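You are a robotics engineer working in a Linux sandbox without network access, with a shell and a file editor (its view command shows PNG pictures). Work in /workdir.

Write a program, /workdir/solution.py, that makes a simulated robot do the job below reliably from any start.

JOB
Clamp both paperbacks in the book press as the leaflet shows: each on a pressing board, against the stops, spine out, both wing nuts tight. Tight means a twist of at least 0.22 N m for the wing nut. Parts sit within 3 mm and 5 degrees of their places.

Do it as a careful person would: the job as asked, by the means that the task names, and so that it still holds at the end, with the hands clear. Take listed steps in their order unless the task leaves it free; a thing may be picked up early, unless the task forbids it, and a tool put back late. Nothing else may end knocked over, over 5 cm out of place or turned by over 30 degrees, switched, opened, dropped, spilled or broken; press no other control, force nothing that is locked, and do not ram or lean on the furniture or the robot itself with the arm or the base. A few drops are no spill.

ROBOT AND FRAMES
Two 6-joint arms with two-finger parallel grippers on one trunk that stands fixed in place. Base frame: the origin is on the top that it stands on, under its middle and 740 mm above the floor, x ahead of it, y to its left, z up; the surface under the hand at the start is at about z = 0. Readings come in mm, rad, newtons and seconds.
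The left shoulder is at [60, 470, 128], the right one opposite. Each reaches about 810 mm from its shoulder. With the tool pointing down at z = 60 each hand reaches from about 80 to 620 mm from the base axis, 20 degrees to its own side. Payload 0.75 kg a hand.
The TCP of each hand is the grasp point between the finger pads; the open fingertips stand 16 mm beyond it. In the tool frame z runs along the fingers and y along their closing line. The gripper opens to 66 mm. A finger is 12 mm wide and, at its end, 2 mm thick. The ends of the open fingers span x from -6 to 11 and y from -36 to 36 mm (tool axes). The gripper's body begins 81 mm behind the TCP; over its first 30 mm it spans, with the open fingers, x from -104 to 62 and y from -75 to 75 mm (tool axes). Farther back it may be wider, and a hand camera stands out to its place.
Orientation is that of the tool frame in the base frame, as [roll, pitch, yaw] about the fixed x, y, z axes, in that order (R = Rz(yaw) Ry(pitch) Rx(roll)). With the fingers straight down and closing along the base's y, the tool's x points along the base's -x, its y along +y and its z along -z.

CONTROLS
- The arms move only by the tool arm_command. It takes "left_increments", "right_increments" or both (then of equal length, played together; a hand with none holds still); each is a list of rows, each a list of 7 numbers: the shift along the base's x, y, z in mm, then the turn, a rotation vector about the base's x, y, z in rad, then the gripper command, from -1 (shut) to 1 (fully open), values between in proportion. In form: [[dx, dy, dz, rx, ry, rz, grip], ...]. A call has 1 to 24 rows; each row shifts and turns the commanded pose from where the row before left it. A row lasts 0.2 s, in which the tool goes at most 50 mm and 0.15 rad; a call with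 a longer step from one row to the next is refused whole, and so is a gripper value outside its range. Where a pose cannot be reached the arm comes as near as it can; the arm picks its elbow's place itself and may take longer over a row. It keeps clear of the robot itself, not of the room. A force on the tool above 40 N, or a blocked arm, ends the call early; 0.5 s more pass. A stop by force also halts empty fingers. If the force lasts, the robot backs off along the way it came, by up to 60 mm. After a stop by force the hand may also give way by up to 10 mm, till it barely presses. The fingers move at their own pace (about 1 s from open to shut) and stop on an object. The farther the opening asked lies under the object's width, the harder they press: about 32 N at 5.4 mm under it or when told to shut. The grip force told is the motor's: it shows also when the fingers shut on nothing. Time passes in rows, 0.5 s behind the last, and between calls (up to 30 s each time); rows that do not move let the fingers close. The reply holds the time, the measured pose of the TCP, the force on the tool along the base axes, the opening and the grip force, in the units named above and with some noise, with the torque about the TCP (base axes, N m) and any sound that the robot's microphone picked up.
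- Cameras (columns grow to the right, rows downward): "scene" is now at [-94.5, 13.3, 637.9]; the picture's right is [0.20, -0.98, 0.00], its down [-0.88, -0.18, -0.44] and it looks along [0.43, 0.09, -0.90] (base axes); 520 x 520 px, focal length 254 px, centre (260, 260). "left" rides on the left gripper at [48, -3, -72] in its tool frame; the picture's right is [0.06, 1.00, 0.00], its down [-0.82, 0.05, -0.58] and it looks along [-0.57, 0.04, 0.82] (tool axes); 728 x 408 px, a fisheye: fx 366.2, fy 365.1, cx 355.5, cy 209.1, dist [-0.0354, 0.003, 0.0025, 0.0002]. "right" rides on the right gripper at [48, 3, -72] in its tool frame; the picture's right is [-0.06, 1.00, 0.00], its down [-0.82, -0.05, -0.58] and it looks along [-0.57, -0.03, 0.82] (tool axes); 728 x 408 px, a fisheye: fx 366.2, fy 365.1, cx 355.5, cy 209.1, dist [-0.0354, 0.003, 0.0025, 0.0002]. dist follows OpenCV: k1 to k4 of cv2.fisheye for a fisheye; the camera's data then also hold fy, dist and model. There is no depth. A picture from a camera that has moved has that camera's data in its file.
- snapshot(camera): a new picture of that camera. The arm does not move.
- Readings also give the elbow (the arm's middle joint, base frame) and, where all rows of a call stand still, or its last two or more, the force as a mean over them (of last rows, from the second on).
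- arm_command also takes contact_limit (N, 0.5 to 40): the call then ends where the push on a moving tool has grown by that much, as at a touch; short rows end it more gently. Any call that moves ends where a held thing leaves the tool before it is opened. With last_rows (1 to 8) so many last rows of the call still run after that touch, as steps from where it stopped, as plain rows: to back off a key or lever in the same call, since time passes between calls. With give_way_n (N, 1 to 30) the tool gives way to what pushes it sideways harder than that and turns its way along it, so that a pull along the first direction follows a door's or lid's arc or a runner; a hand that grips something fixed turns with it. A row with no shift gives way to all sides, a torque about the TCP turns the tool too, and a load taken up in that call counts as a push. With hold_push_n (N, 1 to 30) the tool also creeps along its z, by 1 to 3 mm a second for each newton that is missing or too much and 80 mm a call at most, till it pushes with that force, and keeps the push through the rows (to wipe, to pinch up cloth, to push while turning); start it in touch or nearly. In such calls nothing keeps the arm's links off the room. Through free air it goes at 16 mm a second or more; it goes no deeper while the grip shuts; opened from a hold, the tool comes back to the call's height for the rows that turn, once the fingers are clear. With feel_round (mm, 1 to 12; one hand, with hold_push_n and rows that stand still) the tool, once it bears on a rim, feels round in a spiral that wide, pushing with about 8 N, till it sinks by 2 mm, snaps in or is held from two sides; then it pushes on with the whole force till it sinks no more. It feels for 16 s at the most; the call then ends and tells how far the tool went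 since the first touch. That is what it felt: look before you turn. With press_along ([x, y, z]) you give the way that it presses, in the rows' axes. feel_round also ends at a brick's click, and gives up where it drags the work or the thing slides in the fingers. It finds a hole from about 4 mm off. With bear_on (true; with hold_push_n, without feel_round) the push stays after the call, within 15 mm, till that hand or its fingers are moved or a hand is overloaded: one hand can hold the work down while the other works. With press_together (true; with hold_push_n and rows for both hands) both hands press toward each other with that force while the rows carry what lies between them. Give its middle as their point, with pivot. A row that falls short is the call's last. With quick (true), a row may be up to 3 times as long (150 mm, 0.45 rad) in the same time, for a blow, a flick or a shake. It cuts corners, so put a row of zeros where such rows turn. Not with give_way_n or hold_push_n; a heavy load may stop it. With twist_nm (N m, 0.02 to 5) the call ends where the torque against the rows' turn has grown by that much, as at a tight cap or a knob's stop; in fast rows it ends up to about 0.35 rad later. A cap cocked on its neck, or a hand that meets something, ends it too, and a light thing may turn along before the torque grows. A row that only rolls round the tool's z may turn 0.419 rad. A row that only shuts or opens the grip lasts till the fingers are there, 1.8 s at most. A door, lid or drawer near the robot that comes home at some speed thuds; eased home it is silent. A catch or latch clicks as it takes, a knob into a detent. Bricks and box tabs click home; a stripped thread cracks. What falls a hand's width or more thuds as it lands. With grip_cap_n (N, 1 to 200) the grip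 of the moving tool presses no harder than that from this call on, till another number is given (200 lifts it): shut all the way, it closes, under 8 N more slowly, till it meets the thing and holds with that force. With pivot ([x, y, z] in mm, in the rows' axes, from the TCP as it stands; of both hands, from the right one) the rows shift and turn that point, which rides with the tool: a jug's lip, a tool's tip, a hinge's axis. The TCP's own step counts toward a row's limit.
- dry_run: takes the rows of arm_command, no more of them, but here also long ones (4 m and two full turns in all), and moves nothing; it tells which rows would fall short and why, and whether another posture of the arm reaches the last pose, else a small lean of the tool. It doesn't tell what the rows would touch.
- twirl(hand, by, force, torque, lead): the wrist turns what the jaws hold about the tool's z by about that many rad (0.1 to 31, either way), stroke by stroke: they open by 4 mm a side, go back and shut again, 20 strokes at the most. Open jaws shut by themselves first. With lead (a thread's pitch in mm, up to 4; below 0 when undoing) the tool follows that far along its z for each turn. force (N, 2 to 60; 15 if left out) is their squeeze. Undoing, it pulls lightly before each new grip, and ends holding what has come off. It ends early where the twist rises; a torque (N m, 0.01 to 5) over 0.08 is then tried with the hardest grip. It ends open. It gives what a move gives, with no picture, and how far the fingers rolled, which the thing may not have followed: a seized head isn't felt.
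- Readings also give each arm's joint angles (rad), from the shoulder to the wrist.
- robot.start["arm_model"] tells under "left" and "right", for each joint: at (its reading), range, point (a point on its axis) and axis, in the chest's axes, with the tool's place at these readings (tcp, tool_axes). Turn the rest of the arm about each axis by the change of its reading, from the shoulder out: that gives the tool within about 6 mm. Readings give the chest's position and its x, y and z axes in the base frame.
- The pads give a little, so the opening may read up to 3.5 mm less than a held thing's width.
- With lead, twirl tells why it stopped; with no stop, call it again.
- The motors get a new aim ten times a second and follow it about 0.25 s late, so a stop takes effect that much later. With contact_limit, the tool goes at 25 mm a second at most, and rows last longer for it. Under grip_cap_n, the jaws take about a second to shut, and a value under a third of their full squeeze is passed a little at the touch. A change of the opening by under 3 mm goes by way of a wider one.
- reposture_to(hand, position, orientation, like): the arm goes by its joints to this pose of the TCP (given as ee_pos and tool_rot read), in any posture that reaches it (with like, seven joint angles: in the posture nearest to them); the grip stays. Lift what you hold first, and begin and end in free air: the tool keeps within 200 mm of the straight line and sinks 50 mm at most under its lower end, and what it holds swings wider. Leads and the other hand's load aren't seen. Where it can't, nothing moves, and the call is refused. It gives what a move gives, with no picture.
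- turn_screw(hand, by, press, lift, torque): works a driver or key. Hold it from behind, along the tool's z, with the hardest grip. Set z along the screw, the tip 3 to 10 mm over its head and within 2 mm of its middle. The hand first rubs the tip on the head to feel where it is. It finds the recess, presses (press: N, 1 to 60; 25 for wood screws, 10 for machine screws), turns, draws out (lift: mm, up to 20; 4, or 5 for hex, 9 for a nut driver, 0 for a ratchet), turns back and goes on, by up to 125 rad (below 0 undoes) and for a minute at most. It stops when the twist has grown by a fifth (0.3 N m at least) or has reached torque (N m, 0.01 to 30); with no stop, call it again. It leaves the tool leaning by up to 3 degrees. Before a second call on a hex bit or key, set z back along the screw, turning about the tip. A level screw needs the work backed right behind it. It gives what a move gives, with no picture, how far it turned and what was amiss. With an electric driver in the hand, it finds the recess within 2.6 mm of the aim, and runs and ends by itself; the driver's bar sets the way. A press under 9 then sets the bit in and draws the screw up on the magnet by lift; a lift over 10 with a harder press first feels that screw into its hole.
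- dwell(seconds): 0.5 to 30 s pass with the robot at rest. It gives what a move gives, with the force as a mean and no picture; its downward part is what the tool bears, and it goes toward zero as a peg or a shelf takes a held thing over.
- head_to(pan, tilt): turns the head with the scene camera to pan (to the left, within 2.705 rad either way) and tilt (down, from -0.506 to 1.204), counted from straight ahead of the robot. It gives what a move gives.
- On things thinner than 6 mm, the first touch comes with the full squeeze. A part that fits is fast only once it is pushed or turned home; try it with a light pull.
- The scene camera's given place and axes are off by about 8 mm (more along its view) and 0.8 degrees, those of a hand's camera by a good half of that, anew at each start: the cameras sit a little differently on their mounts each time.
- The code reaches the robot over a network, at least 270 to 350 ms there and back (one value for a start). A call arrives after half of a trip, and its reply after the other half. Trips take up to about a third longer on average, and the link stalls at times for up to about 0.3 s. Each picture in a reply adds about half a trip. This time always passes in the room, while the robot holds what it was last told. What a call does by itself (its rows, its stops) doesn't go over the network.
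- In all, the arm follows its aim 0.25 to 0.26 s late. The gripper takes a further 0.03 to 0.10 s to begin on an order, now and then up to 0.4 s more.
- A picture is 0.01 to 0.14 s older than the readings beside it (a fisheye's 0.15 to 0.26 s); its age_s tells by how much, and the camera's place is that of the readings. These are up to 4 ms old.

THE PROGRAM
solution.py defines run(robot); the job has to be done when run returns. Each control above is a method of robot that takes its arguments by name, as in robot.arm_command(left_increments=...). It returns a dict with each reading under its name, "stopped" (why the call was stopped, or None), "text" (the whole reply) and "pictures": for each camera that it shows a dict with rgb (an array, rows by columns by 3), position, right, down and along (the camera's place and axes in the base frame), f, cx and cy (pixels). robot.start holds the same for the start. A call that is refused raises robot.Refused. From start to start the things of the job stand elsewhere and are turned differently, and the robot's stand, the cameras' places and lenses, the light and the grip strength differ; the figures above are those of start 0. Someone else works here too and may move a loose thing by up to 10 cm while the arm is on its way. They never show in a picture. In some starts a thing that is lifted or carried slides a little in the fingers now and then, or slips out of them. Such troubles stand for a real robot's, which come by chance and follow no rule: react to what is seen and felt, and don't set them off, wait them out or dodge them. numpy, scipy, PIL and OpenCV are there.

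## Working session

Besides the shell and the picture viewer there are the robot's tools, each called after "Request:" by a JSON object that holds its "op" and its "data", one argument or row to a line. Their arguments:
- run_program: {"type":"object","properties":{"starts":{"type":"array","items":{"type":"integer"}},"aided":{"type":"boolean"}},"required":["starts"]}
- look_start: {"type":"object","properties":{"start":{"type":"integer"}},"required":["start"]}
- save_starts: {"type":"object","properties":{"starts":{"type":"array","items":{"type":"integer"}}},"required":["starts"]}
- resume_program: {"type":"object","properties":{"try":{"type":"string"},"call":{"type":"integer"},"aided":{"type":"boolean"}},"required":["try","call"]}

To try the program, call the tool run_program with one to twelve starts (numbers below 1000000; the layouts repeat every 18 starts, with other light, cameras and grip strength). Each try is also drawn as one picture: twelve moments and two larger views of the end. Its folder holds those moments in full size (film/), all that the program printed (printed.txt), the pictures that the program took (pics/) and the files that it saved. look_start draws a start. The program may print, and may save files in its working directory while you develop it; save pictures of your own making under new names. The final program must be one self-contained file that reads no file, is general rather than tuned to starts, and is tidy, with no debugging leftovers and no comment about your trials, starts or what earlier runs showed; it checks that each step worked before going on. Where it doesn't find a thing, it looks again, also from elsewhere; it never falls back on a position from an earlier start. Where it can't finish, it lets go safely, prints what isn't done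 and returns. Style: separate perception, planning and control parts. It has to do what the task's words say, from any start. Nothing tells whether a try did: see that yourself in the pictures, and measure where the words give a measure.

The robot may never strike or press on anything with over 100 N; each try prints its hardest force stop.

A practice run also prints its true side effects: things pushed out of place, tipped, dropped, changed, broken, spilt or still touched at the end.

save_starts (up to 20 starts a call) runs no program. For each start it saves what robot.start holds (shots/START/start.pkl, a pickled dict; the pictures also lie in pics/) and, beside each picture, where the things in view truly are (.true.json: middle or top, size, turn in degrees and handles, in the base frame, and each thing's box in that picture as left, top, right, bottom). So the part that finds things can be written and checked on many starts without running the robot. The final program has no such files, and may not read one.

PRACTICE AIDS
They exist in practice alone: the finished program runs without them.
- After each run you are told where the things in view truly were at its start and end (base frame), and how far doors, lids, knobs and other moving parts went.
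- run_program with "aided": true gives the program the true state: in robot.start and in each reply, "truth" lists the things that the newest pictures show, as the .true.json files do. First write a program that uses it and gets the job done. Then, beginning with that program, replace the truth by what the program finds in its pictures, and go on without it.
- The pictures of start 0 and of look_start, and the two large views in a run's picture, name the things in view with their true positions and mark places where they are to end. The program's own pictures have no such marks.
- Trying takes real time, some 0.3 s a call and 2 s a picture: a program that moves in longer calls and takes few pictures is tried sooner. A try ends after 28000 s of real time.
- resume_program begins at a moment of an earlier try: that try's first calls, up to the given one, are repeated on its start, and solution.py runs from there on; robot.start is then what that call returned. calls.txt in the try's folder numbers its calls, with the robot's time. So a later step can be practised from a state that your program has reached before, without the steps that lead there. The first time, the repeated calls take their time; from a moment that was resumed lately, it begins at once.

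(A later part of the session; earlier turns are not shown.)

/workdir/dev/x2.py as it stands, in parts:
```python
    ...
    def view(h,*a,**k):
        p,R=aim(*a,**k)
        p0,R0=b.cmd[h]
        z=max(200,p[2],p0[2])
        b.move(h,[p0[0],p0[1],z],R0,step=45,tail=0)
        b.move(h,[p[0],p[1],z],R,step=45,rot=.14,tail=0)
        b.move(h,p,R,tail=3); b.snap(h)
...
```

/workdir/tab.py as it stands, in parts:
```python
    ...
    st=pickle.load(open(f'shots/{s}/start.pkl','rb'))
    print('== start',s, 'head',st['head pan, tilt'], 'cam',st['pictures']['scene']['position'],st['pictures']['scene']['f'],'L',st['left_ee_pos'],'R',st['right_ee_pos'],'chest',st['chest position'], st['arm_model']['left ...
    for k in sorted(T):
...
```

View /workdir/pics/m.png

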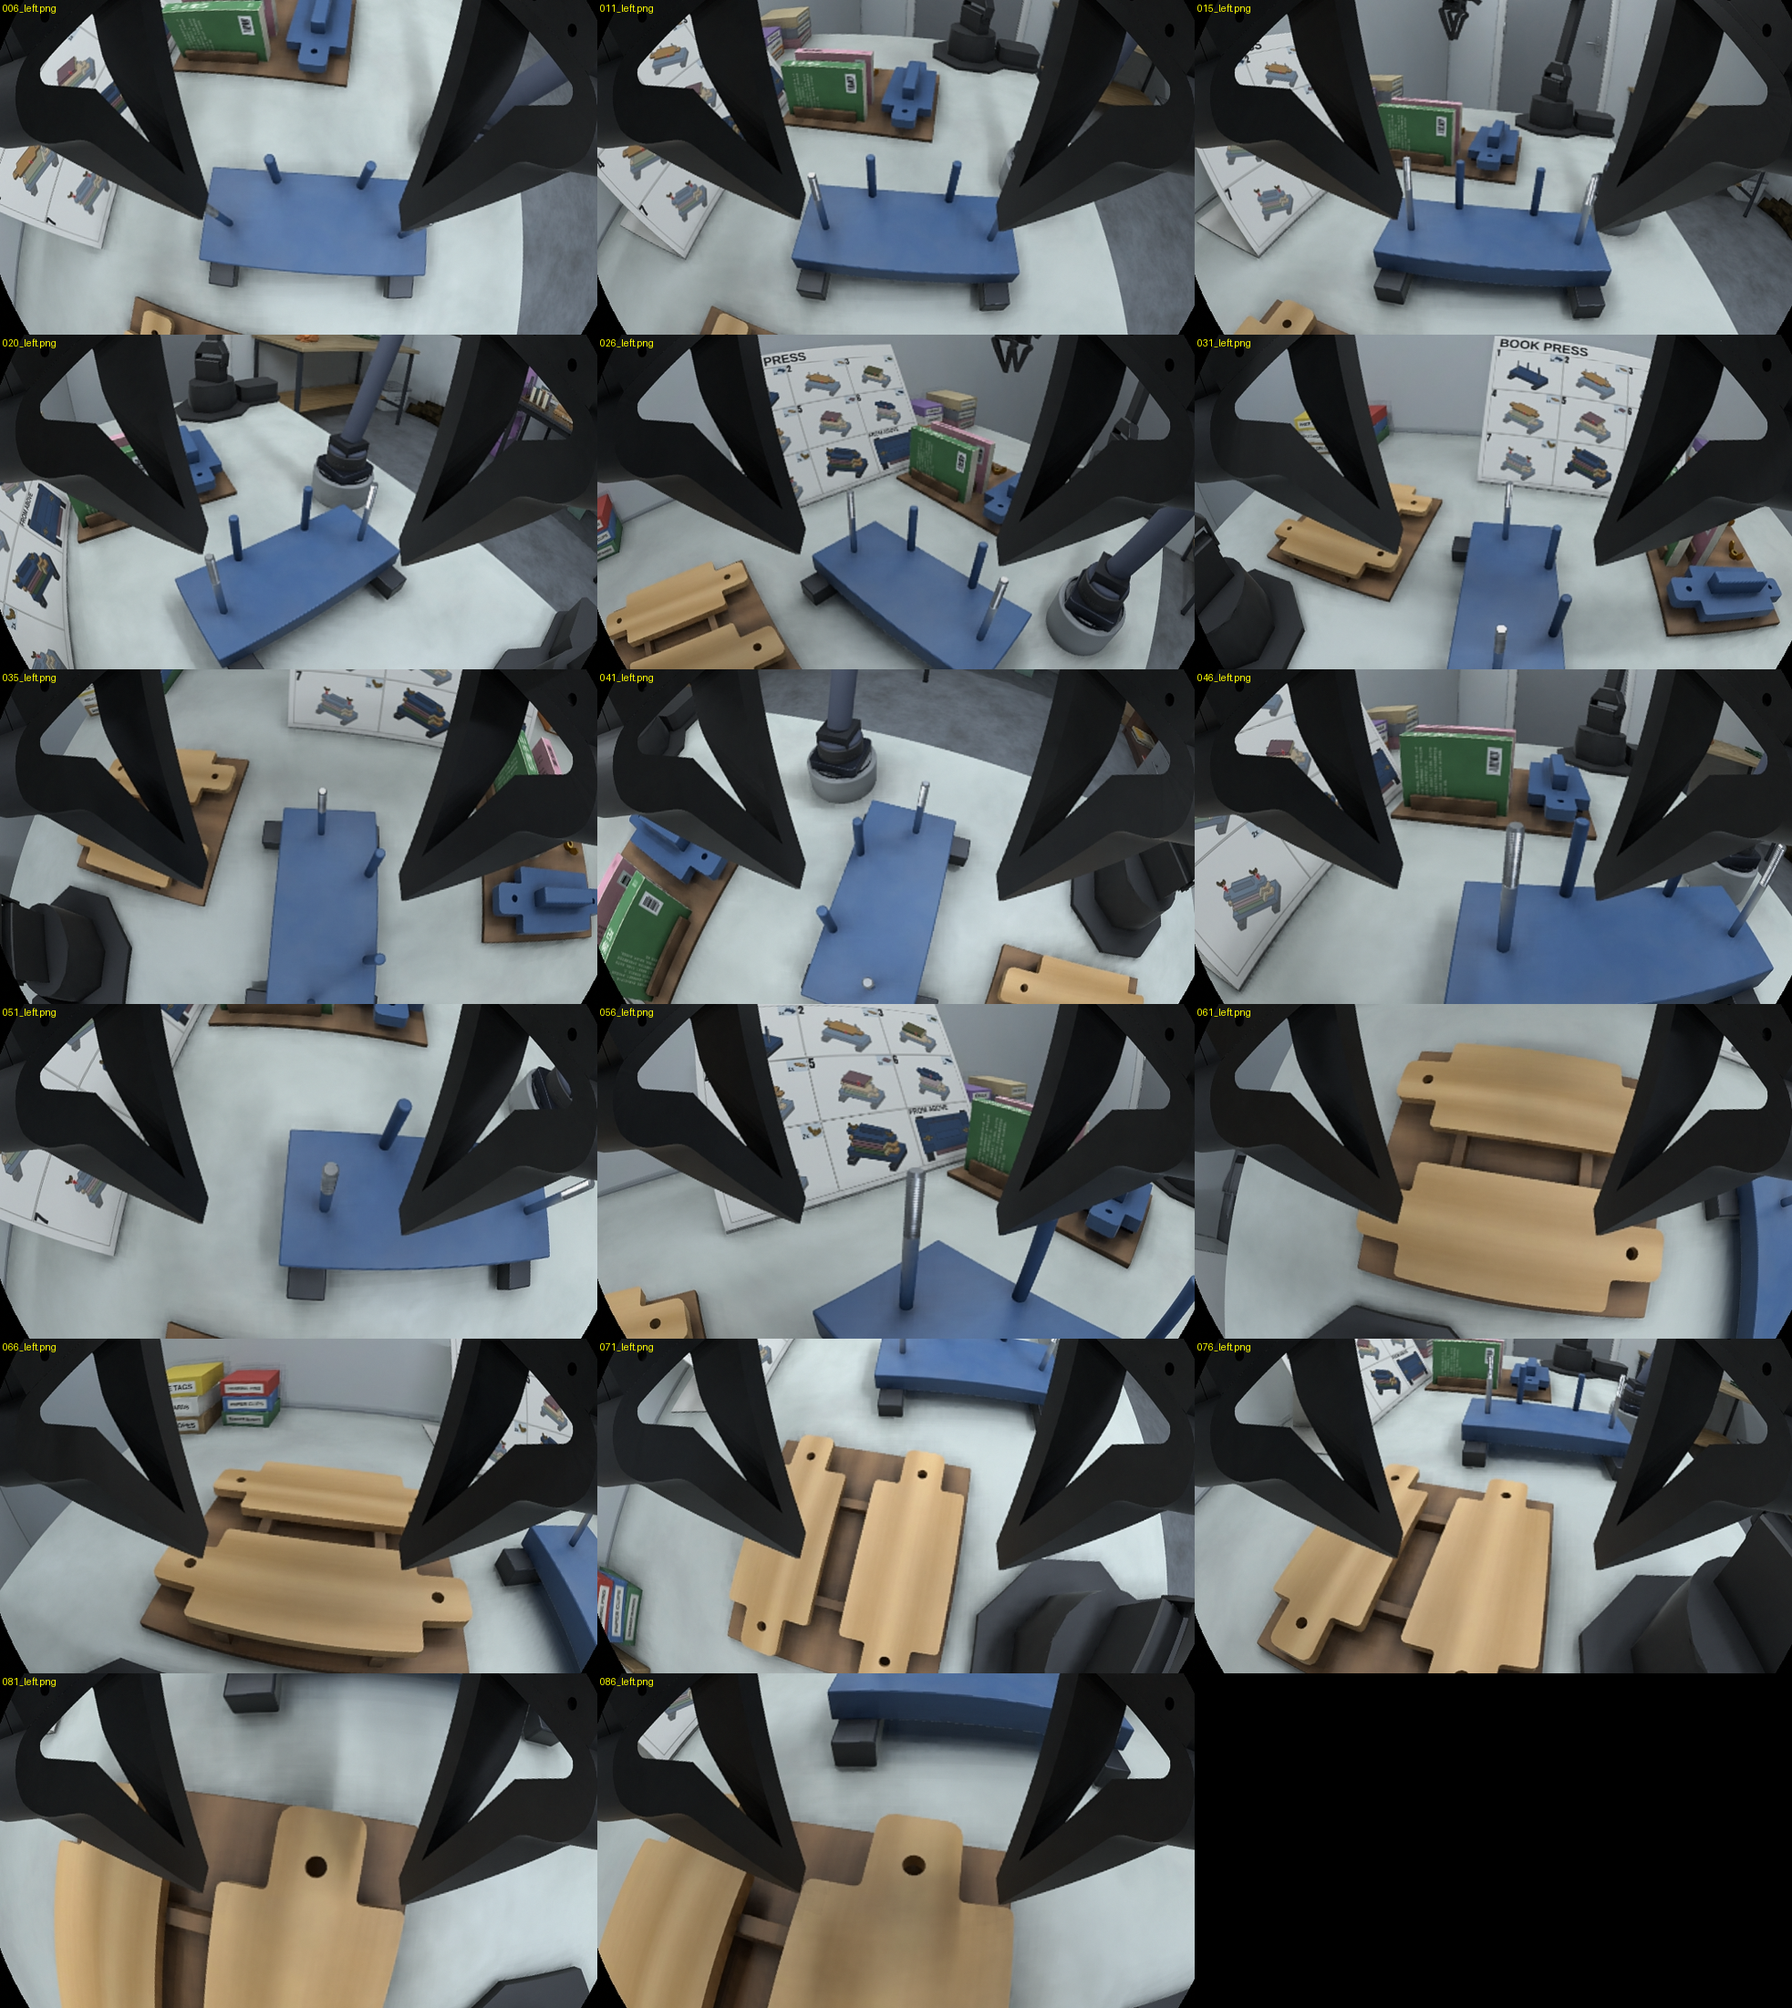

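View /workdir/pics/m2.png

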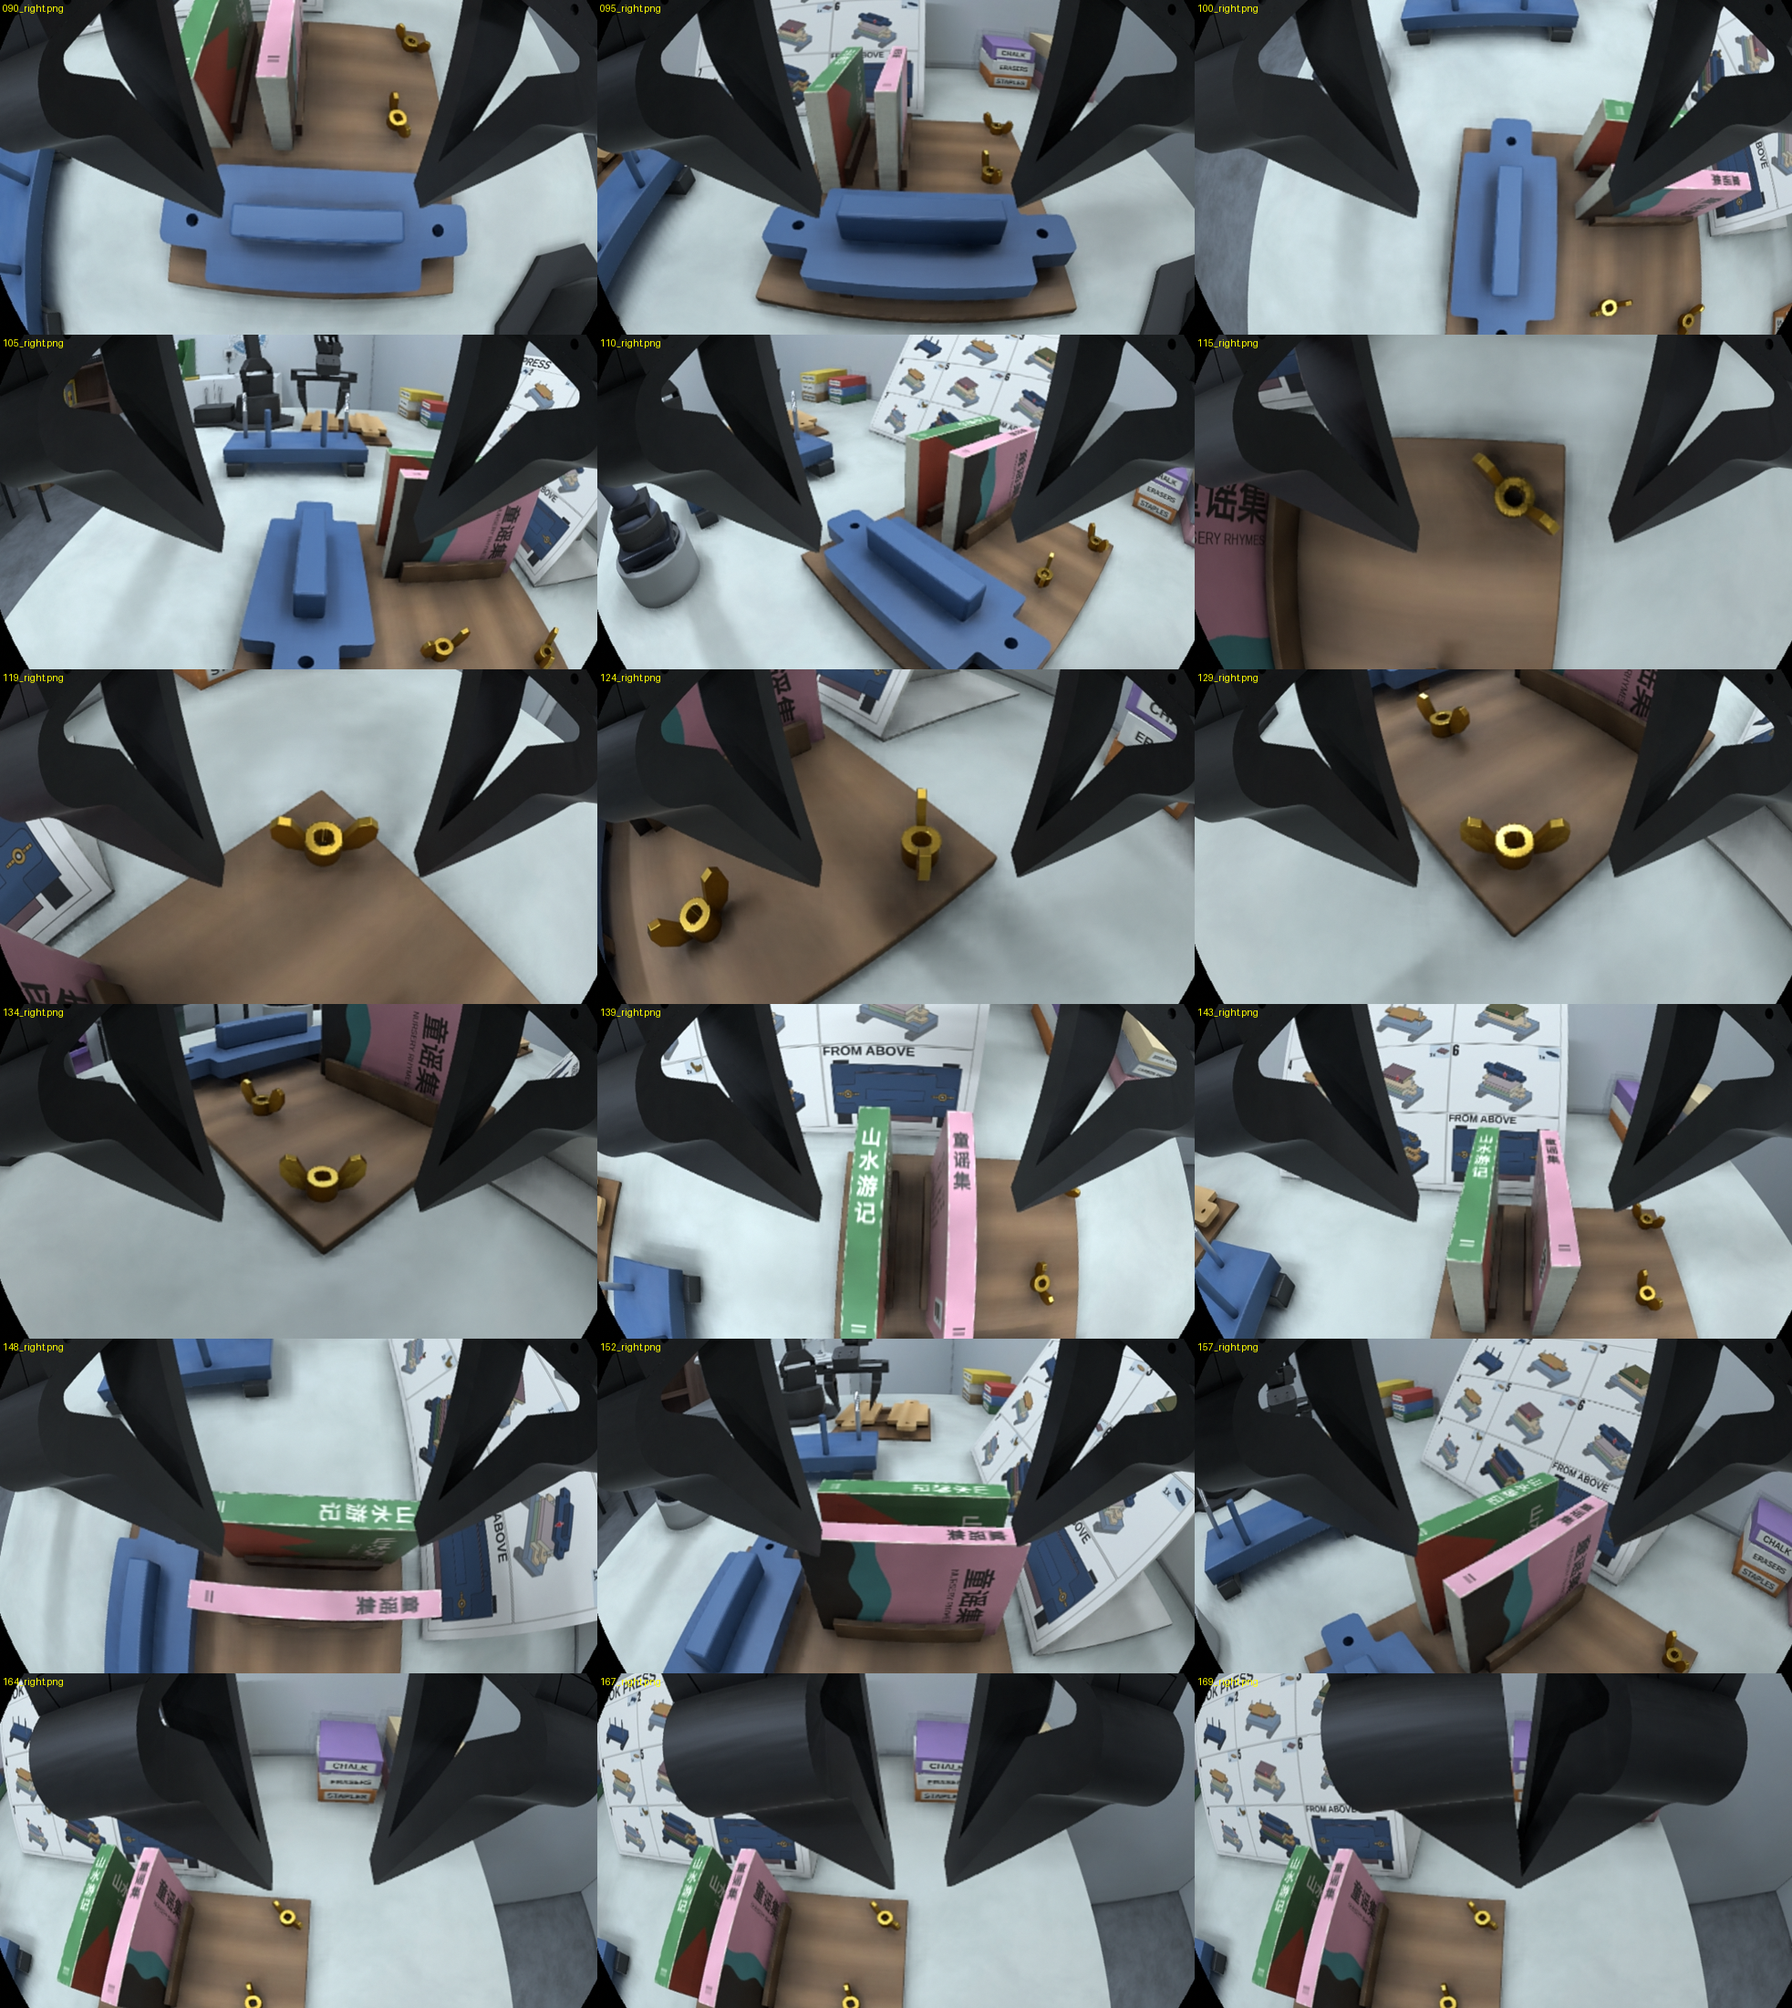

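```bash
cd /workdir; ls runs/004_start0/pics | tail -12 | tr '\n' ' '; python3 - <<'E'
import numpy as np,cv2
P='runs/004_start0/pics/'
ims=[]
for f in ['119_right','164_right']:
    im=cv2.imread(P+f+'.png').astype(np.float32)
    im=255*(im/255)**.5
    im=cv2.resize(im,None,fx=2,fy=2,interpolation=cv2.INTER_CUBIC).clip(0,255).astype(np.uint8)
    for x in range(0,728,50):
        cv2.putText(im,str(x),(2*x,212),0,.4,(0,0,255)); cv2.line(im,(2*x,214),(2*x,222),(0,0,255))
    for y in range(100,408,50):
        cv2.putText(im,str(y),(10,2*y+12),0,.4,(0,0,255)); cv2.line(im,(0,2*y),(10,2*y),(0,0,255))
    ims.append(im[200:])
cv2.imwrite('pics/m.png',np.vstack(ims))
E
```

```text
157_right.json 157_right.png 160_right.json 160_right.png 162_right.json 162_right.png 164_right.json 164_right.png 167_right.json 167_right.png 169_right.json 169_right.png 
```

View /workdir/pics/m.png

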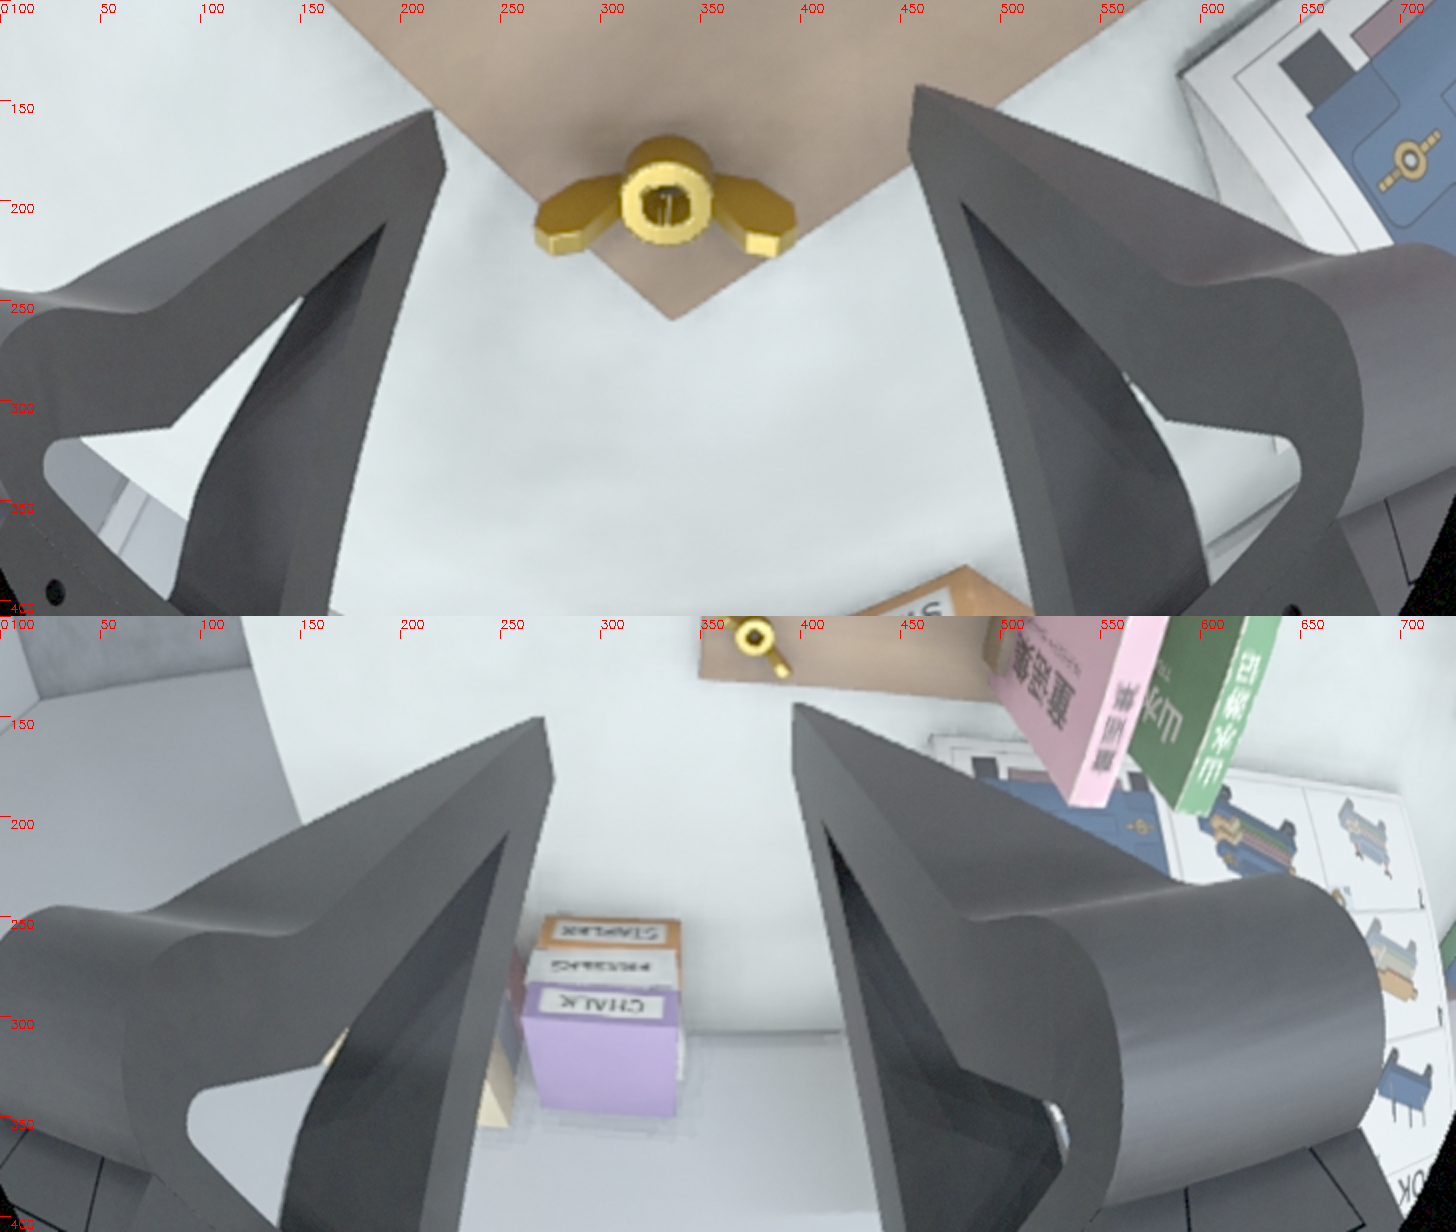

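```bash
mkdir -p /workdir/src && cd /workdir && cat > src/a_geom.py <<'E'
import itertools

import cv2
import numpy as np
from scipy.spatial.transform import Rotation

DEG = np.pi / 180
X, Y, Z = np.eye(3)
HANDS = ("left", "right")


# ============================================================================
# Geometry: poses are 4 x 4 matrices, lengths mm, angles rad
# ============================================================================

def shift(*vector):
    pose = np.eye(4)
    pose[:3, 3] = vector[0] if len(vector) == 1 else vector
    return pose


def turn(rotation_vector, about=(0, 0, 0)):
    pose = np.eye(4)
    pose[:3, :3] = cv2.Rodrigues(np.array(rotation_vector, float))[0]
    pose[:3, 3] = about - pose[:3, :3] @ about
    return pose


def from_axes(x, y, z, origin):
    pose = np.eye(4)
    pose[:3] = np.column_stack([x, y, z, origin])
    return pose


def inverse(pose):
    result = np.eye(4)
    result[:3, :3] = pose[:3, :3].T
    result[:3, 3] = -pose[:3, :3].T @ pose[:3, 3]
    return result


def carry(pose, points):
    return np.asarray(points, float) @ pose[:3, :3].T + pose[:3, 3]


def rotation_of(pose):
    return Rotation.from_matrix(pose[:3, :3]).as_rotvec()


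def from_twist(twist):
    return shift(twist[:3]) @ turn(twist[3:])


def to_twist(pose):
    return np.concatenate([pose[:3, 3], rotation_of(pose)])


def adjoint(pose):
    """Matrix that takes a twist from a pose's own frame to its parent's."""
    result = np.zeros((6, 6))
    result[:3, :3] = result[3:, 3:] = pose[:3, :3]
    result[:3, 3:] = np.cross(pose[:3, 3], pose[:3, :3].T).T
    return result


def spread(mm, degrees, frame=None):
    """Covariance of a twist with these deviations along and about a frame's axes."""
    sigma = np.concatenate([np.broadcast_to(mm, 3), np.broadcast_to(degrees, 3) * DEG])
    root = np.diag(sigma) if frame is None else adjoint(frame) * sigma
    return root @ root.T


def unit(vectors):
    vectors = np.asarray(vectors, float)
    return vectors / np.maximum(np.linalg.norm(vectors, axis=-1, keepdims=True), 1e-9)


def wrap(angle, period=2 * np.pi):
    return (angle + period / 2) % period - period / 2


def yaw_of(pose):
    return np.arctan2(pose[1, 0], pose[0, 0])


def flat(x, y, z, yaw):
    return shift(x, y, z) @ turn(yaw * Z)


def levelled(pose, height=None):
    return flat(pose[0, 3], pose[1, 3], pose[2, 3] if height is None else height, yaw_of(pose))


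def angle_between(a, b):
    return np.arccos(np.clip(unit(a) @ unit(b), -1, 1))


def blend(a, b, share):
    """The pose that share of the straight way from a to b."""
    pose = turn(share * rotation_of(b @ inverse(a))) @ a
    pose[:3, 3] = (1 - share) * a[:3, 3] + share * b[:3, 3]
    return pose


def separation(a, b):
    """Distance and angle between two poses."""
    return np.linalg.norm(a[:3, 3] - b[:3, 3]), np.linalg.norm(rotation_of(a @ inverse(b)))


E
cat > dev/vis0.py <<'E'
import sys,json,pickle
exec(open('/workdir/src/a_geom.py').read())
class Shape:
    def __init__(s,step=4.):
        s.step=step; s.rows=[]; s.rods=[]; s.boxes=[]
    def line(s,a,b,n1,n2,tag=0):
        a=np.array(a,float);b=np.array(b,float)
        n=max(1,int(np.linalg.norm(b-a)/s.step+.37))
        for k in range(n):
            s.rows.append(np.concatenate([a+(b-a)*(k+.5)/n,unit(b-a),n1,n2,[tag]]))
    def prism(s,outline,z0,z1,T=np.eye(4),tag=0,bottom=True,sharp=50):
        o=np.array(outline,float);R=T[:3,:3]
        d=unit(np.roll(o,-1,0)-o); nn=np.c_[d[:,1],-d[:,0],0*d[:,0]]@R.T
        for i in range(len(o)):
            a,b=o[i],o[(i+1)%len(o)]
            s.line(carry(T,[*a,z1]),carry(T,[*b,z1]),R[:,2],nn[i],tag)
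            if bottom: s.line(carry(T,[*a,z0]),carry(T,[*b,z0]),-R[:,2],nn[i],tag)
            if np.cross(nn[i-1],nn[i])@R[:,2]>np.sin(sharp*DEG): s.line(carry(T,[*a,z0]),carry(T,[*a,z1]),nn[i-1],nn[i],tag)
    def box(s,lo,hi,tag=0,bottom=True):
        s.prism([(lo[0],lo[1]),(hi[0],lo[1]),(hi[0],hi[1]),(lo[0],hi[1])],lo[2],hi[2],tag=tag,bottom=bottom); s.boxes.append((lo,hi))
    def ring(s,x,y,r,z,n=16,tag=0,hole=False):
        for a in np.arange(n)*2*np.pi/n:
            u=np.array([np.cos(a),np.sin(a),0])
            s.rows.append(np.concatenate([[x,y,z]+r*u,np.cross(Z,u),Z,Z if hole else u,[tag]]))
    def rod(s,x,y,r,z0,z1,tag=0):
        s.rods.append((x,y,r,z0,z1,tag)); s.ring(x,y,r,z1,12,tag); s.boxes.append(((x-.7*r,y-.7*r,z0),(x+.7*r,y+.7*r,z1)))
    def edges(s,eye):
        E=np.array(s.rows) if s.rows else np.zeros((0,13))
        out=[E]
        for x,y,r,z0,z1,tag in s.rods:
            v=np.array([eye[0]-x,eye[1]-y,0]);d=np.linalg.norm(v);v/=d;c=min(r/d,1);w=np.cross(Z,v)
            n=int((z1-z0)/s.step+.37)
            for k in(-1,1):
                u=v*c+k*w*np.sqrt(1-c*c)
                for i in range(n): out.append(np.concatenate([[x,y,z0+(z1-z0)*(i+.5)/n]+r*u,Z,v,-v,[tag]])[None])
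        return np.vstack(out)
def hidden(P,eye,boxes,m=.4):
    h=np.zeros(len(P),bool);d=eye-P;d[abs(d)<1e-9]=1e-9
    for lo,hi in boxes:
        a=(np.array(lo)+m-P)/d;b=(np.array(hi)-m-P)/d
        t0=np.minimum(a,b).max(1);t1=np.maximum(a,b).min(1)
        h|=(t0<t1)&(t1>0)&(t0<1)
    return h
class View:
    def __init__(s,p):
        s.rgb=p['rgb'];s.p=p
        U,_,Vt=np.linalg.svd(np.column_stack([p['right'],p['down'],p['along']]))
        s.T=from_axes(*(U@Vt).T,p['position'])
        s.im=s.rgb.astype(np.float32)
        s.dark=cv2.dilate((cv2.blur(s.im.max(2),(5,5))<52).astype(np.uint8),np.ones((1,1),np.uint8))
    def project(s,P):
        p=s.p;r=np.hypot(P[...,0],P[...,1])+1e-9
        if 'dist' in p:
            t=np.arctan2(r,P[...,2]);k=p['dist'];t2=t*t
            g=t*(1+t2*(k[0]+t2*(k[1]+t2*(k[2]+t2*k[3]))))/r
        else: g=1/P[...,2]
        return np.stack([p['f']*g*P[...,0]+p['cx'],p.get('fy',p['f'])*g*P[...,1]+p['cy']],-1)
    def rays(s,u):
        p=s.p;u=np.array(u,float);x=(u[...,0]-p['cx'])/p['f'];y=(u[...,1]-p['cy'])/p.get('fy',p['f']);r=np.hypot(x,y)+1e-9
        if 'dist' in p:
            k=p['dist'];t=r.copy()
            for _ in range(8): t2=t*t;t=r/(1+t2*(k[0]+t2*(k[1]+t2*(k[2]+t2*k[3]))))
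        else: t=np.arctan(r)
        return np.stack([np.sin(t)*x/r,np.sin(t)*y/r,np.cos(t)],-1)
    def sample(s,im,u):
        return cv2.remap(im,u[...,0].astype(np.float32),u[...,1].astype(np.float32),cv2.INTER_LINEAR,borderMode=cv2.BORDER_REPLICATE)
def load(path):
    p=json.load(open(path+'.json'));p['rgb']=cv2.imread(path+'.png')[:,:,::-1].copy();return View(p)
def visible(view,shape,Tc,mask=None):
    eye=inverse(Tc)[:3,3];E=shape.edges(eye);v=unit(eye-E[:,:3])
    f1=(E[:,6:9]*v).sum(1);f2=(E[:,9:12]*v).sum(1)
    ok=(np.maximum(f1,f2)>.05)&~hidden(E[:,:3],eye,shape.boxes)
    Pc=carry(Tc,E[:,:3]);u=view.project(Pc);h,w=view.rgb.shape[:2]
    ok&=(Pc[:,2]>10)&(u[:,0]>4)&(u[:,0]<w-5)&(u[:,1]>4)&(u[:,1]<h-5)
    if mask is not None:
        ok[ok]&=mask[u[ok,1].round().astype(int),u[ok,0].round().astype(int)]==0
    return E,ok,u
def measure(view,E,Tc,L,sig):
    Pc=carry(Tc,E[:,:3]);u=view.project(Pc);t=unit(view.project(Pc+.1*E[:,3:6]@Tc[:3,:3].T)-u);n=np.c_[t[:,1],-t[:,0]]
    s=np.arange(-L-1,L+1.1,.5)
    prof=sum(view.sample(view.im,u[:,None]+s[None,:,None]*n[:,None]+k*t[:,None]) for k in(-1.5,0,1.5))/3
    g=np.linalg.norm(prof[:,2:]-prof[:,:-2],axis=2);s=s[1:-1]
    pk=(g[:,1:-1]>=g[:,:-2])&(g[:,1:-1]>g[:,2:])
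    sc=pk*g[:,1:-1]/(g[:,1:-1]+25)*np.exp(-.5*(s[1:-1]/sig)**2)
    j=sc.argmax(1)+1;i=np.arange(len(j))
    a,b,c=g[i,j-1],g[i,j],g[i,j+1]
    off=s[j]+.5*np.clip(.5*(a-c)/np.minimum(a-2*b+c,-1e-6),-1,1)
    w=np.clip((b-3)/12,0,1)*(sc.max(1)>0)
    return u,n,off,w
def jac(view,P,Tc,n):
    u=view.project(carry(Tc,P));J=[]
    for k in range(6):
        e=np.zeros(6);e[k]=1e-2 if k<3 else 1e-4
        J.append(((view.project(carry(Tc@from_twist(e),P))-u)*n).sum(1)/e[k])
    return np.array(J).T
def draw(view,items,sc=1.5,rot=True):
    im=cv2.resize(view.rgb[:,:,::-1],None,fx=sc,fy=sc,interpolation=cv2.INTER_CUBIC)
    for shape,Tc in items:
        E,ok,u=visible(view,shape,Tc)
        for x in u[ok]: cv2.circle(im,tuple((((x+.5)*sc-.5)*8).round().astype(int)),7,(0,0,255),-1,cv2.LINE_AA,3)
    return im[::-1,::-1] if rot and 'dist' in view.p else im
def rounded(pts,radii,n=3):
    pts=np.array(pts,float);out=[]
    for i,(p,r) in enumerate(zip(pts,radii)):
        if r==0: out.append(p);continue
        a=unit(pts[i-1]-p);b=unit(pts[(i+1)%len(pts)]-p)
        for t in np.linspace(0,np.pi/2,n+1): out.append(p+r*(a+b)-r*(b*np.cos(t)+a*np.sin(t)))
    return np.array(out)
def eared(d):
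    L,B,W,e=d['L'],d['B'],d['W'],d['e']
    half=[(B,-W),(B,-e),(L,-e),(L,e),(B,e),(B,W)];rad=[d['rb'],d['ri'],d['re'],d['re'],d['ri'],d['rb']]
    return rounded(half+[(-x,-y) for x,y in half],rad*2)
def board(d):
    s=Shape();s.prism(eared(d),0,d['t']);
    s.boxes+=[((-d['B']+1,-d['W']+1,0),(d['B']-1,d['W']-1,d['t'])),((-d['L']+2,-d['e']+2,0),(d['L']-2,d['e']-2,d['t']))]
    for k in(-1,1): s.ring(k*d['hx'],0,d['hr'],d['t'],hole=True)
    if 'hl' in d: s.box((-d['hl'],-d['hw'],d['t']),(d['hl'],d['hw'],d['hz']),bottom=False)
    return s
def press(d):
    s=Shape();s.box((-d['L'],d['y0'],d['z0']),(d['L'],d['y1'],d['z1']))
    for k in(-1,1):
        s.box((k*d['fx']-d['fw'],d['fy0'],0),(k*d['fx']+d['fw'],d['fy1'],d['z0']),tag=1,bottom=False)
        s.rod(k*d['sx'],d['sy'],d['sr'],d['z1'],d['sz'],tag=2);s.rod(k*d['px'],d['py'],d['pr'],d['z1'],d['pz'])
    return s
PD=dict(L=120,y0=-48,y1=64,z0=22,z1=46,fx=100,fw=15,fy0=-70,fy1=70,sx=92,sy=0,sr=4,sz=134,px=50,py=55,pr=5,pz=110)
BD=dict(L=116,B=78,W=44,e=20,t=9,rb=4,ri=3,re=8,hx=92,hr=4.7)
LD=dict(BD,t=16,hl=58,hw=10,hz=42)
E
cat > dev/c1.py <<'E'
exec(open('dev/vis0.py').read())
P='runs/004_start0/pics/'
T=flat(178,136,0,-178*DEG)
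ims=[]
for f in['006','015','035','046']:
    v=load(P+f+'_left');ims.append(draw(v,[(press(PD),inverse(v.T)@T)],1))
cv2.imwrite('pics/m.png',np.vstack([np.hstack(ims[:2]),np.hstack(ims[2:])]))
E
python3 dev/c1.py
```

```text
(no output)
```

View /workdir/pics/m.png

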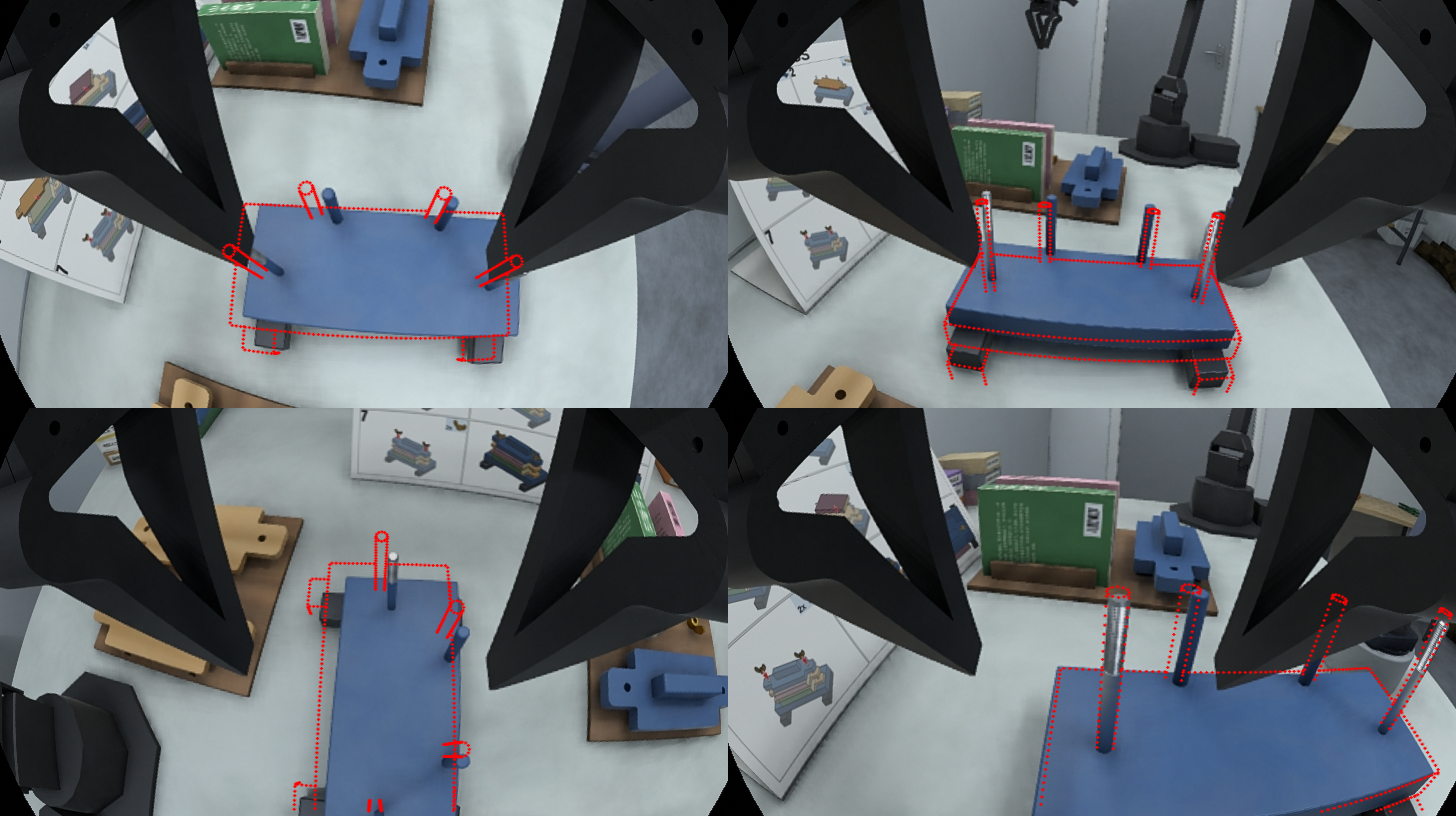

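```bash
cd /workdir; cat >> dev/vis0.py <<'E'
def coarse(v,shape,Tc,mask,span=45):
    E,ok,u=visible(v,shape,Tc);E=E[ok]
    Pc=carry(Tc,E[:,:3]);u=v.project(Pc);t=unit(v.project(Pc+.1*E[:,3:6]@Tc[:3,:3].T)-u);n=np.c_[t[:,1],-t[:,0]]
    im=cv2.GaussianBlur(v.im,(0,0),1)
    ang=(np.arctan2(n[:,1],n[:,0])%np.pi/np.pi*8).round().astype(int)%8
    gx=cv2.Sobel(im,cv2.CV_32F,1,0)/8;gy=cv2.Sobel(im,cv2.CV_32F,0,1)/8
    M=[]
    for k in range(8):
        a=k*np.pi/8;g=np.linalg.norm(gx*np.cos(a)+gy*np.sin(a),axis=2);o=np.linalg.norm(-gx*np.sin(a)+gy*np.cos(a),axis=2)
        g=np.maximum(g-o,0);g=g/(g+6)*(mask==0);M.append(cv2.GaussianBlur(cv2.dilate(g,np.ones((3,3))),(0,0),2))
    M=np.array(M);best=(-1,0)
    for rz in np.arange(-4,4.1,1)*DEG:
      for dz in(-10,-5,0,5,10):
        T0=shift(0,0,dz)@turn(rz*Z)@Tc
        Pc=carry(T0,E[:,:3]);u=v.project(Pc)
        ax=v.project(carry(turn(.01*X),Pc))-u;ay=v.project(carry(turn(.01*Y),Pc))-u
        g=np.array(list(itertools.product(np.arange(-span,span+1,2)/3.66,repeat=2)))
        U=(u+g[:,0,None,None]*ax+g[:,1,None,None]*ay).round().astype(int)
        sc=M[ang,U[...,1].clip(0,407),U[...,0].clip(0,727)].mean(1)
        j=sc.argmax()
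        if sc[j]>best[0]: best=(sc[j],turn([.01*g[j,0],.01*g[j,1],0])@T0)
    return best[1]
def fmask(v,thr=50):
    m=(cv2.blur(v.im.max(2),(5,5))<thr+20)&(np.ptp(cv2.blur(v.im,(5,5)),axis=2)<16)
    m=cv2.morphologyEx(m.astype(np.uint8),cv2.MORPH_OPEN,np.ones((5,5)))
    n,l=cv2.connectedComponents(m);keep=set(l[-1,:])|set(l[260:,3])|set(l[260:,-3]);keep.discard(0)
    return cv2.dilate(np.isin(l,list(keep)).astype(np.uint8),np.ones((9,9)))
def bundle(views,Ts,make,d,free,masks,sched=((10,6),(8,5),(6,4),(5,3),(4,2),(4,2),(3,1.5),(3,1.5),(3,1.5),(3,1.5)),dprior=5):
    d=dict(d);Ts=list(Ts);nf=len(free)
    for L,sig in sched:
        S=make(d);Sp=[make({**d,k:d[k]+1e-3}) for k in free];N=nf+6*len(views);rows=[];rs=[];ws=[]
        for i,v in enumerate(views):
            E,ok,u0=visible(v,S,Ts[i],masks[i]);u,n,off,w=measure(v,E[ok],Ts[i],L,sig)
            J=np.zeros((ok.sum(),N));J[:,nf+6*i:nf+6*i+6]=jac(v,E[ok,:3],Ts[i],n)
            eye=inverse(Ts[i])[:3,3]
            for k,s2 in enumerate(Sp):
                E2=s2.edges(eye)
                if len(E2)==len(E): J[:,k]=((v.project(carry(Ts[i],E2[ok,:3]))-u)*n).sum(1)/1e-3
            rows.append(J);rs.append(off);ws.append(w)
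        J=np.vstack(rows);r=np.concatenate(rs);w=np.concatenate(ws);x=np.zeros(N)
        pr=np.diag([1/dprior**2]*nf+[1/100]*0+([1/100.]*3+[1/.05**2]*3)*len(views))
        for _ in range(6):
            e=r-J@x;W=w/(1+(e/(sig*.5))**2)**2
            H=J.T@(J*W[:,None])+pr;x=np.linalg.solve(H,J.T@(W*r))
        for k,nm in enumerate(free): d[nm]+=x[k]
        Ts=[T@from_twist(x[nf+6*i:nf+6*i+6]) for i,T in enumerate(Ts)]
    e=r-J@x;print('median |res|',np.median(abs(e[w>.5])).round(2),'inl',(abs(e[w>.5])<1).mean().round(2))
    sd=np.sqrt(np.diag(np.linalg.inv(H)))[:nf]*.5
    print({k:'%.2f~%.2f'%(d[k],s) for k,s in zip(free,sd)})
    return d,Ts
def sheet(ims,cols,name='pics/m.png'):
    while len(ims)%cols: ims.append(0*ims[0])
    cv2.imwrite(name,np.vstack([np.hstack(ims[i:i+cols]) for i in range(0,len(ims),cols)]))
def crop(v,S,Tc,size=(420,300)):
    E,ok,u=visible(v,S,Tc);u=u[ok];c=(u.min(0)+u.max(0))/2;sc=min(np.array(size)/(np.ptp(u,axis=0)+20))
    A=np.array([[-sc,0,size[0]/2+sc*c[0]],[0,-sc,size[1]/2+sc*c[1]]])
    im=cv2.warpAffine(v.rgb[:,:,::-1],A,size,flags=cv2.INTER_CUBIC)
    for x in u@A[:,:2].T+A[:,2]: cv2.circle(im,tuple((x*8).round().astype(int)),6,(0,0,255),-1,cv2.LINE_AA,3)
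    return im
def report(views,Ts,T):
    for v,Tc in zip(views,Ts):
        C=T@inverse(Tc);tcp=np.array([-3,3,0])*0+inverse(v.T)[:3,:3]@np.zeros(3)
        Dl=C@inverse(v.T);w=v.T[:3,3]+v.T[:3,:3]@np.array([0,0,86.])
        print('cam',(C[:3,3]-v.T[:3,3]).round(1),'tcp',(carry(Dl,w)-w).round(1),'rot',(rotation_of(Dl)/DEG).round(2),'incam',(rotation_of(inverse(v.T)@C)/DEG).round(2))
E
cat > dev/c1.py <<'E'
exec(open('dev/vis0.py').read())
P='runs/004_start0/pics/'
T=flat(178,136,0,-178*DEG)
PD.update(y0=-44,y1=68,sy=4,px=45,py=58,fx=98,sx=92,z1=50,z0=25)
V=[load(P+f+'_left') for f in['006','011','015','020','026','031','035','041','046','051','056']]+[load(P+'105_right')]
M=[fmask(v) for v in V]
Ts=[coarse(v,press(PD),inverse(v.T)@T,m) for v,m in zip(V,M)]
free=[k for k in PD if k not in('L','fy0','sz')]
d,Ts=bundle(V,Ts,press,PD,free,M)
d,Ts=bundle(V,Ts,press,d,free,M)
report(V,Ts,T)
pickle.dump((d,Ts),open('dev/c1.pkl','wb'))
sheet([crop(v,press(d),Tc) for v,Tc in zip(V,Ts)],4)
E
time python3 dev/c1.py
```

```text
median |res| 0.24 inl 0.94
{'y0': '-44.24~0.05', 'y1': '61.15~0.07', 'z0': '27.02~0.10', 'z1': '50.89~0.08', 'fx': '99.87~0.05', 'fw': '14.47~0.04', 'fy1': '69.11~0.11', 'sx': '90.24~0.04', 'sy': '-0.74~0.07', 'sr': '3.91~0.01', 'px': '45.08~0.02', 'py': '51.34~0.08', 'pr': '4.81~0.02', 'pz': '112.32~0.09'}
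median |res| 0.24 inl 0.94
{'y0': '-44.21~0.05', 'y1': '61.17~0.07', 'z0': '26.99~0.10', 'z1': '50.89~0.08', 'fx': '99.89~0.05', 'fw': '14.47~0.04', 'fy1': '69.14~0.11', 'sx': '90.24~0.04', 'sy': '-0.72~0.07', 'sr': '3.91~0.01', 'px': '45.08~0.02', 'py': '51.35~0.08', 'pr': '4.81~0.02', 'pz': '112.32~0.09'}
cam [-1.7 -1.5  5.7] tcp [ 2.4 -0.8  5.6] rot [ 0.42 -1.96  2.56] incam [ 0.24  2.78 -1.66]
cam [0.2 1.1 5.5] tcp [2.9 2.  4.7] rot [ 0.77 -0.3   2.24] incam [ 0.65  1.89 -1.3 ]
cam [-0.7  1.   5.7] tcp [-0.2  2.   3.4] rot [1.7  1.53 1.02] incam [ 1.69  0.48 -1.78]
cam [-0.4  1.4  5.3] tcp [0.6 2.1 3.8] rot [2.11 0.62 1.69] incam [ 1.25  0.34 -2.45]
cam [ 2.6 -1.5  6.3] tcp [ 5.7 -0.5  8.5] rot [-1.34 -1.01  2.39] incam [-1.76  1.86 -1.4 ]
cam [ 3.6 -2.6  6.4] tcp [ 5.5 -0.7  9.1] rot [-1.3  -2.25  2.48] incam [-2.24  1.1  -2.57]
cam [ 2.3 -2.   3.2] tcp [4.9 1.5 4.5] rot [ 1.61 -2.    2.23] incam [-2.08  2.24 -1.49]
cam [-0.3  2.3  6. ] tcp [0.9 1.7 5.4] rot [ 1.1  -0.67  2.46] incam [ 0.77  0.63 -2.6 ]
cam [-1.2 -2.4  4.4] tcp [-1.1 -1.7  3.1] rot [0.98 0.96 0.6 ] incam [ 1.    0.11 -1.11]
cam [-0.9 -3.3  5.6] tcp [ 2.3 -2.3  5.3] rot [ 0.66 -1.55  1.89] incam [ 0.55  2.16 -1.21]
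cam [ 0.6 -4.3  5.9] tcp [ 1.8 -3.5  6.5] rot [-0.34 -0.31  1.06] incam [-0.5   0.93 -0.46]
cam [-5.6 -0.6  4.2] tcp [-7.  -1.3  3. ] rot [-1.   -3.05  2.57] incam [ 0.95  0.85 -3.9 ]
real	0m31.481s
user	0m32.155s
sys	0m1.898s
```

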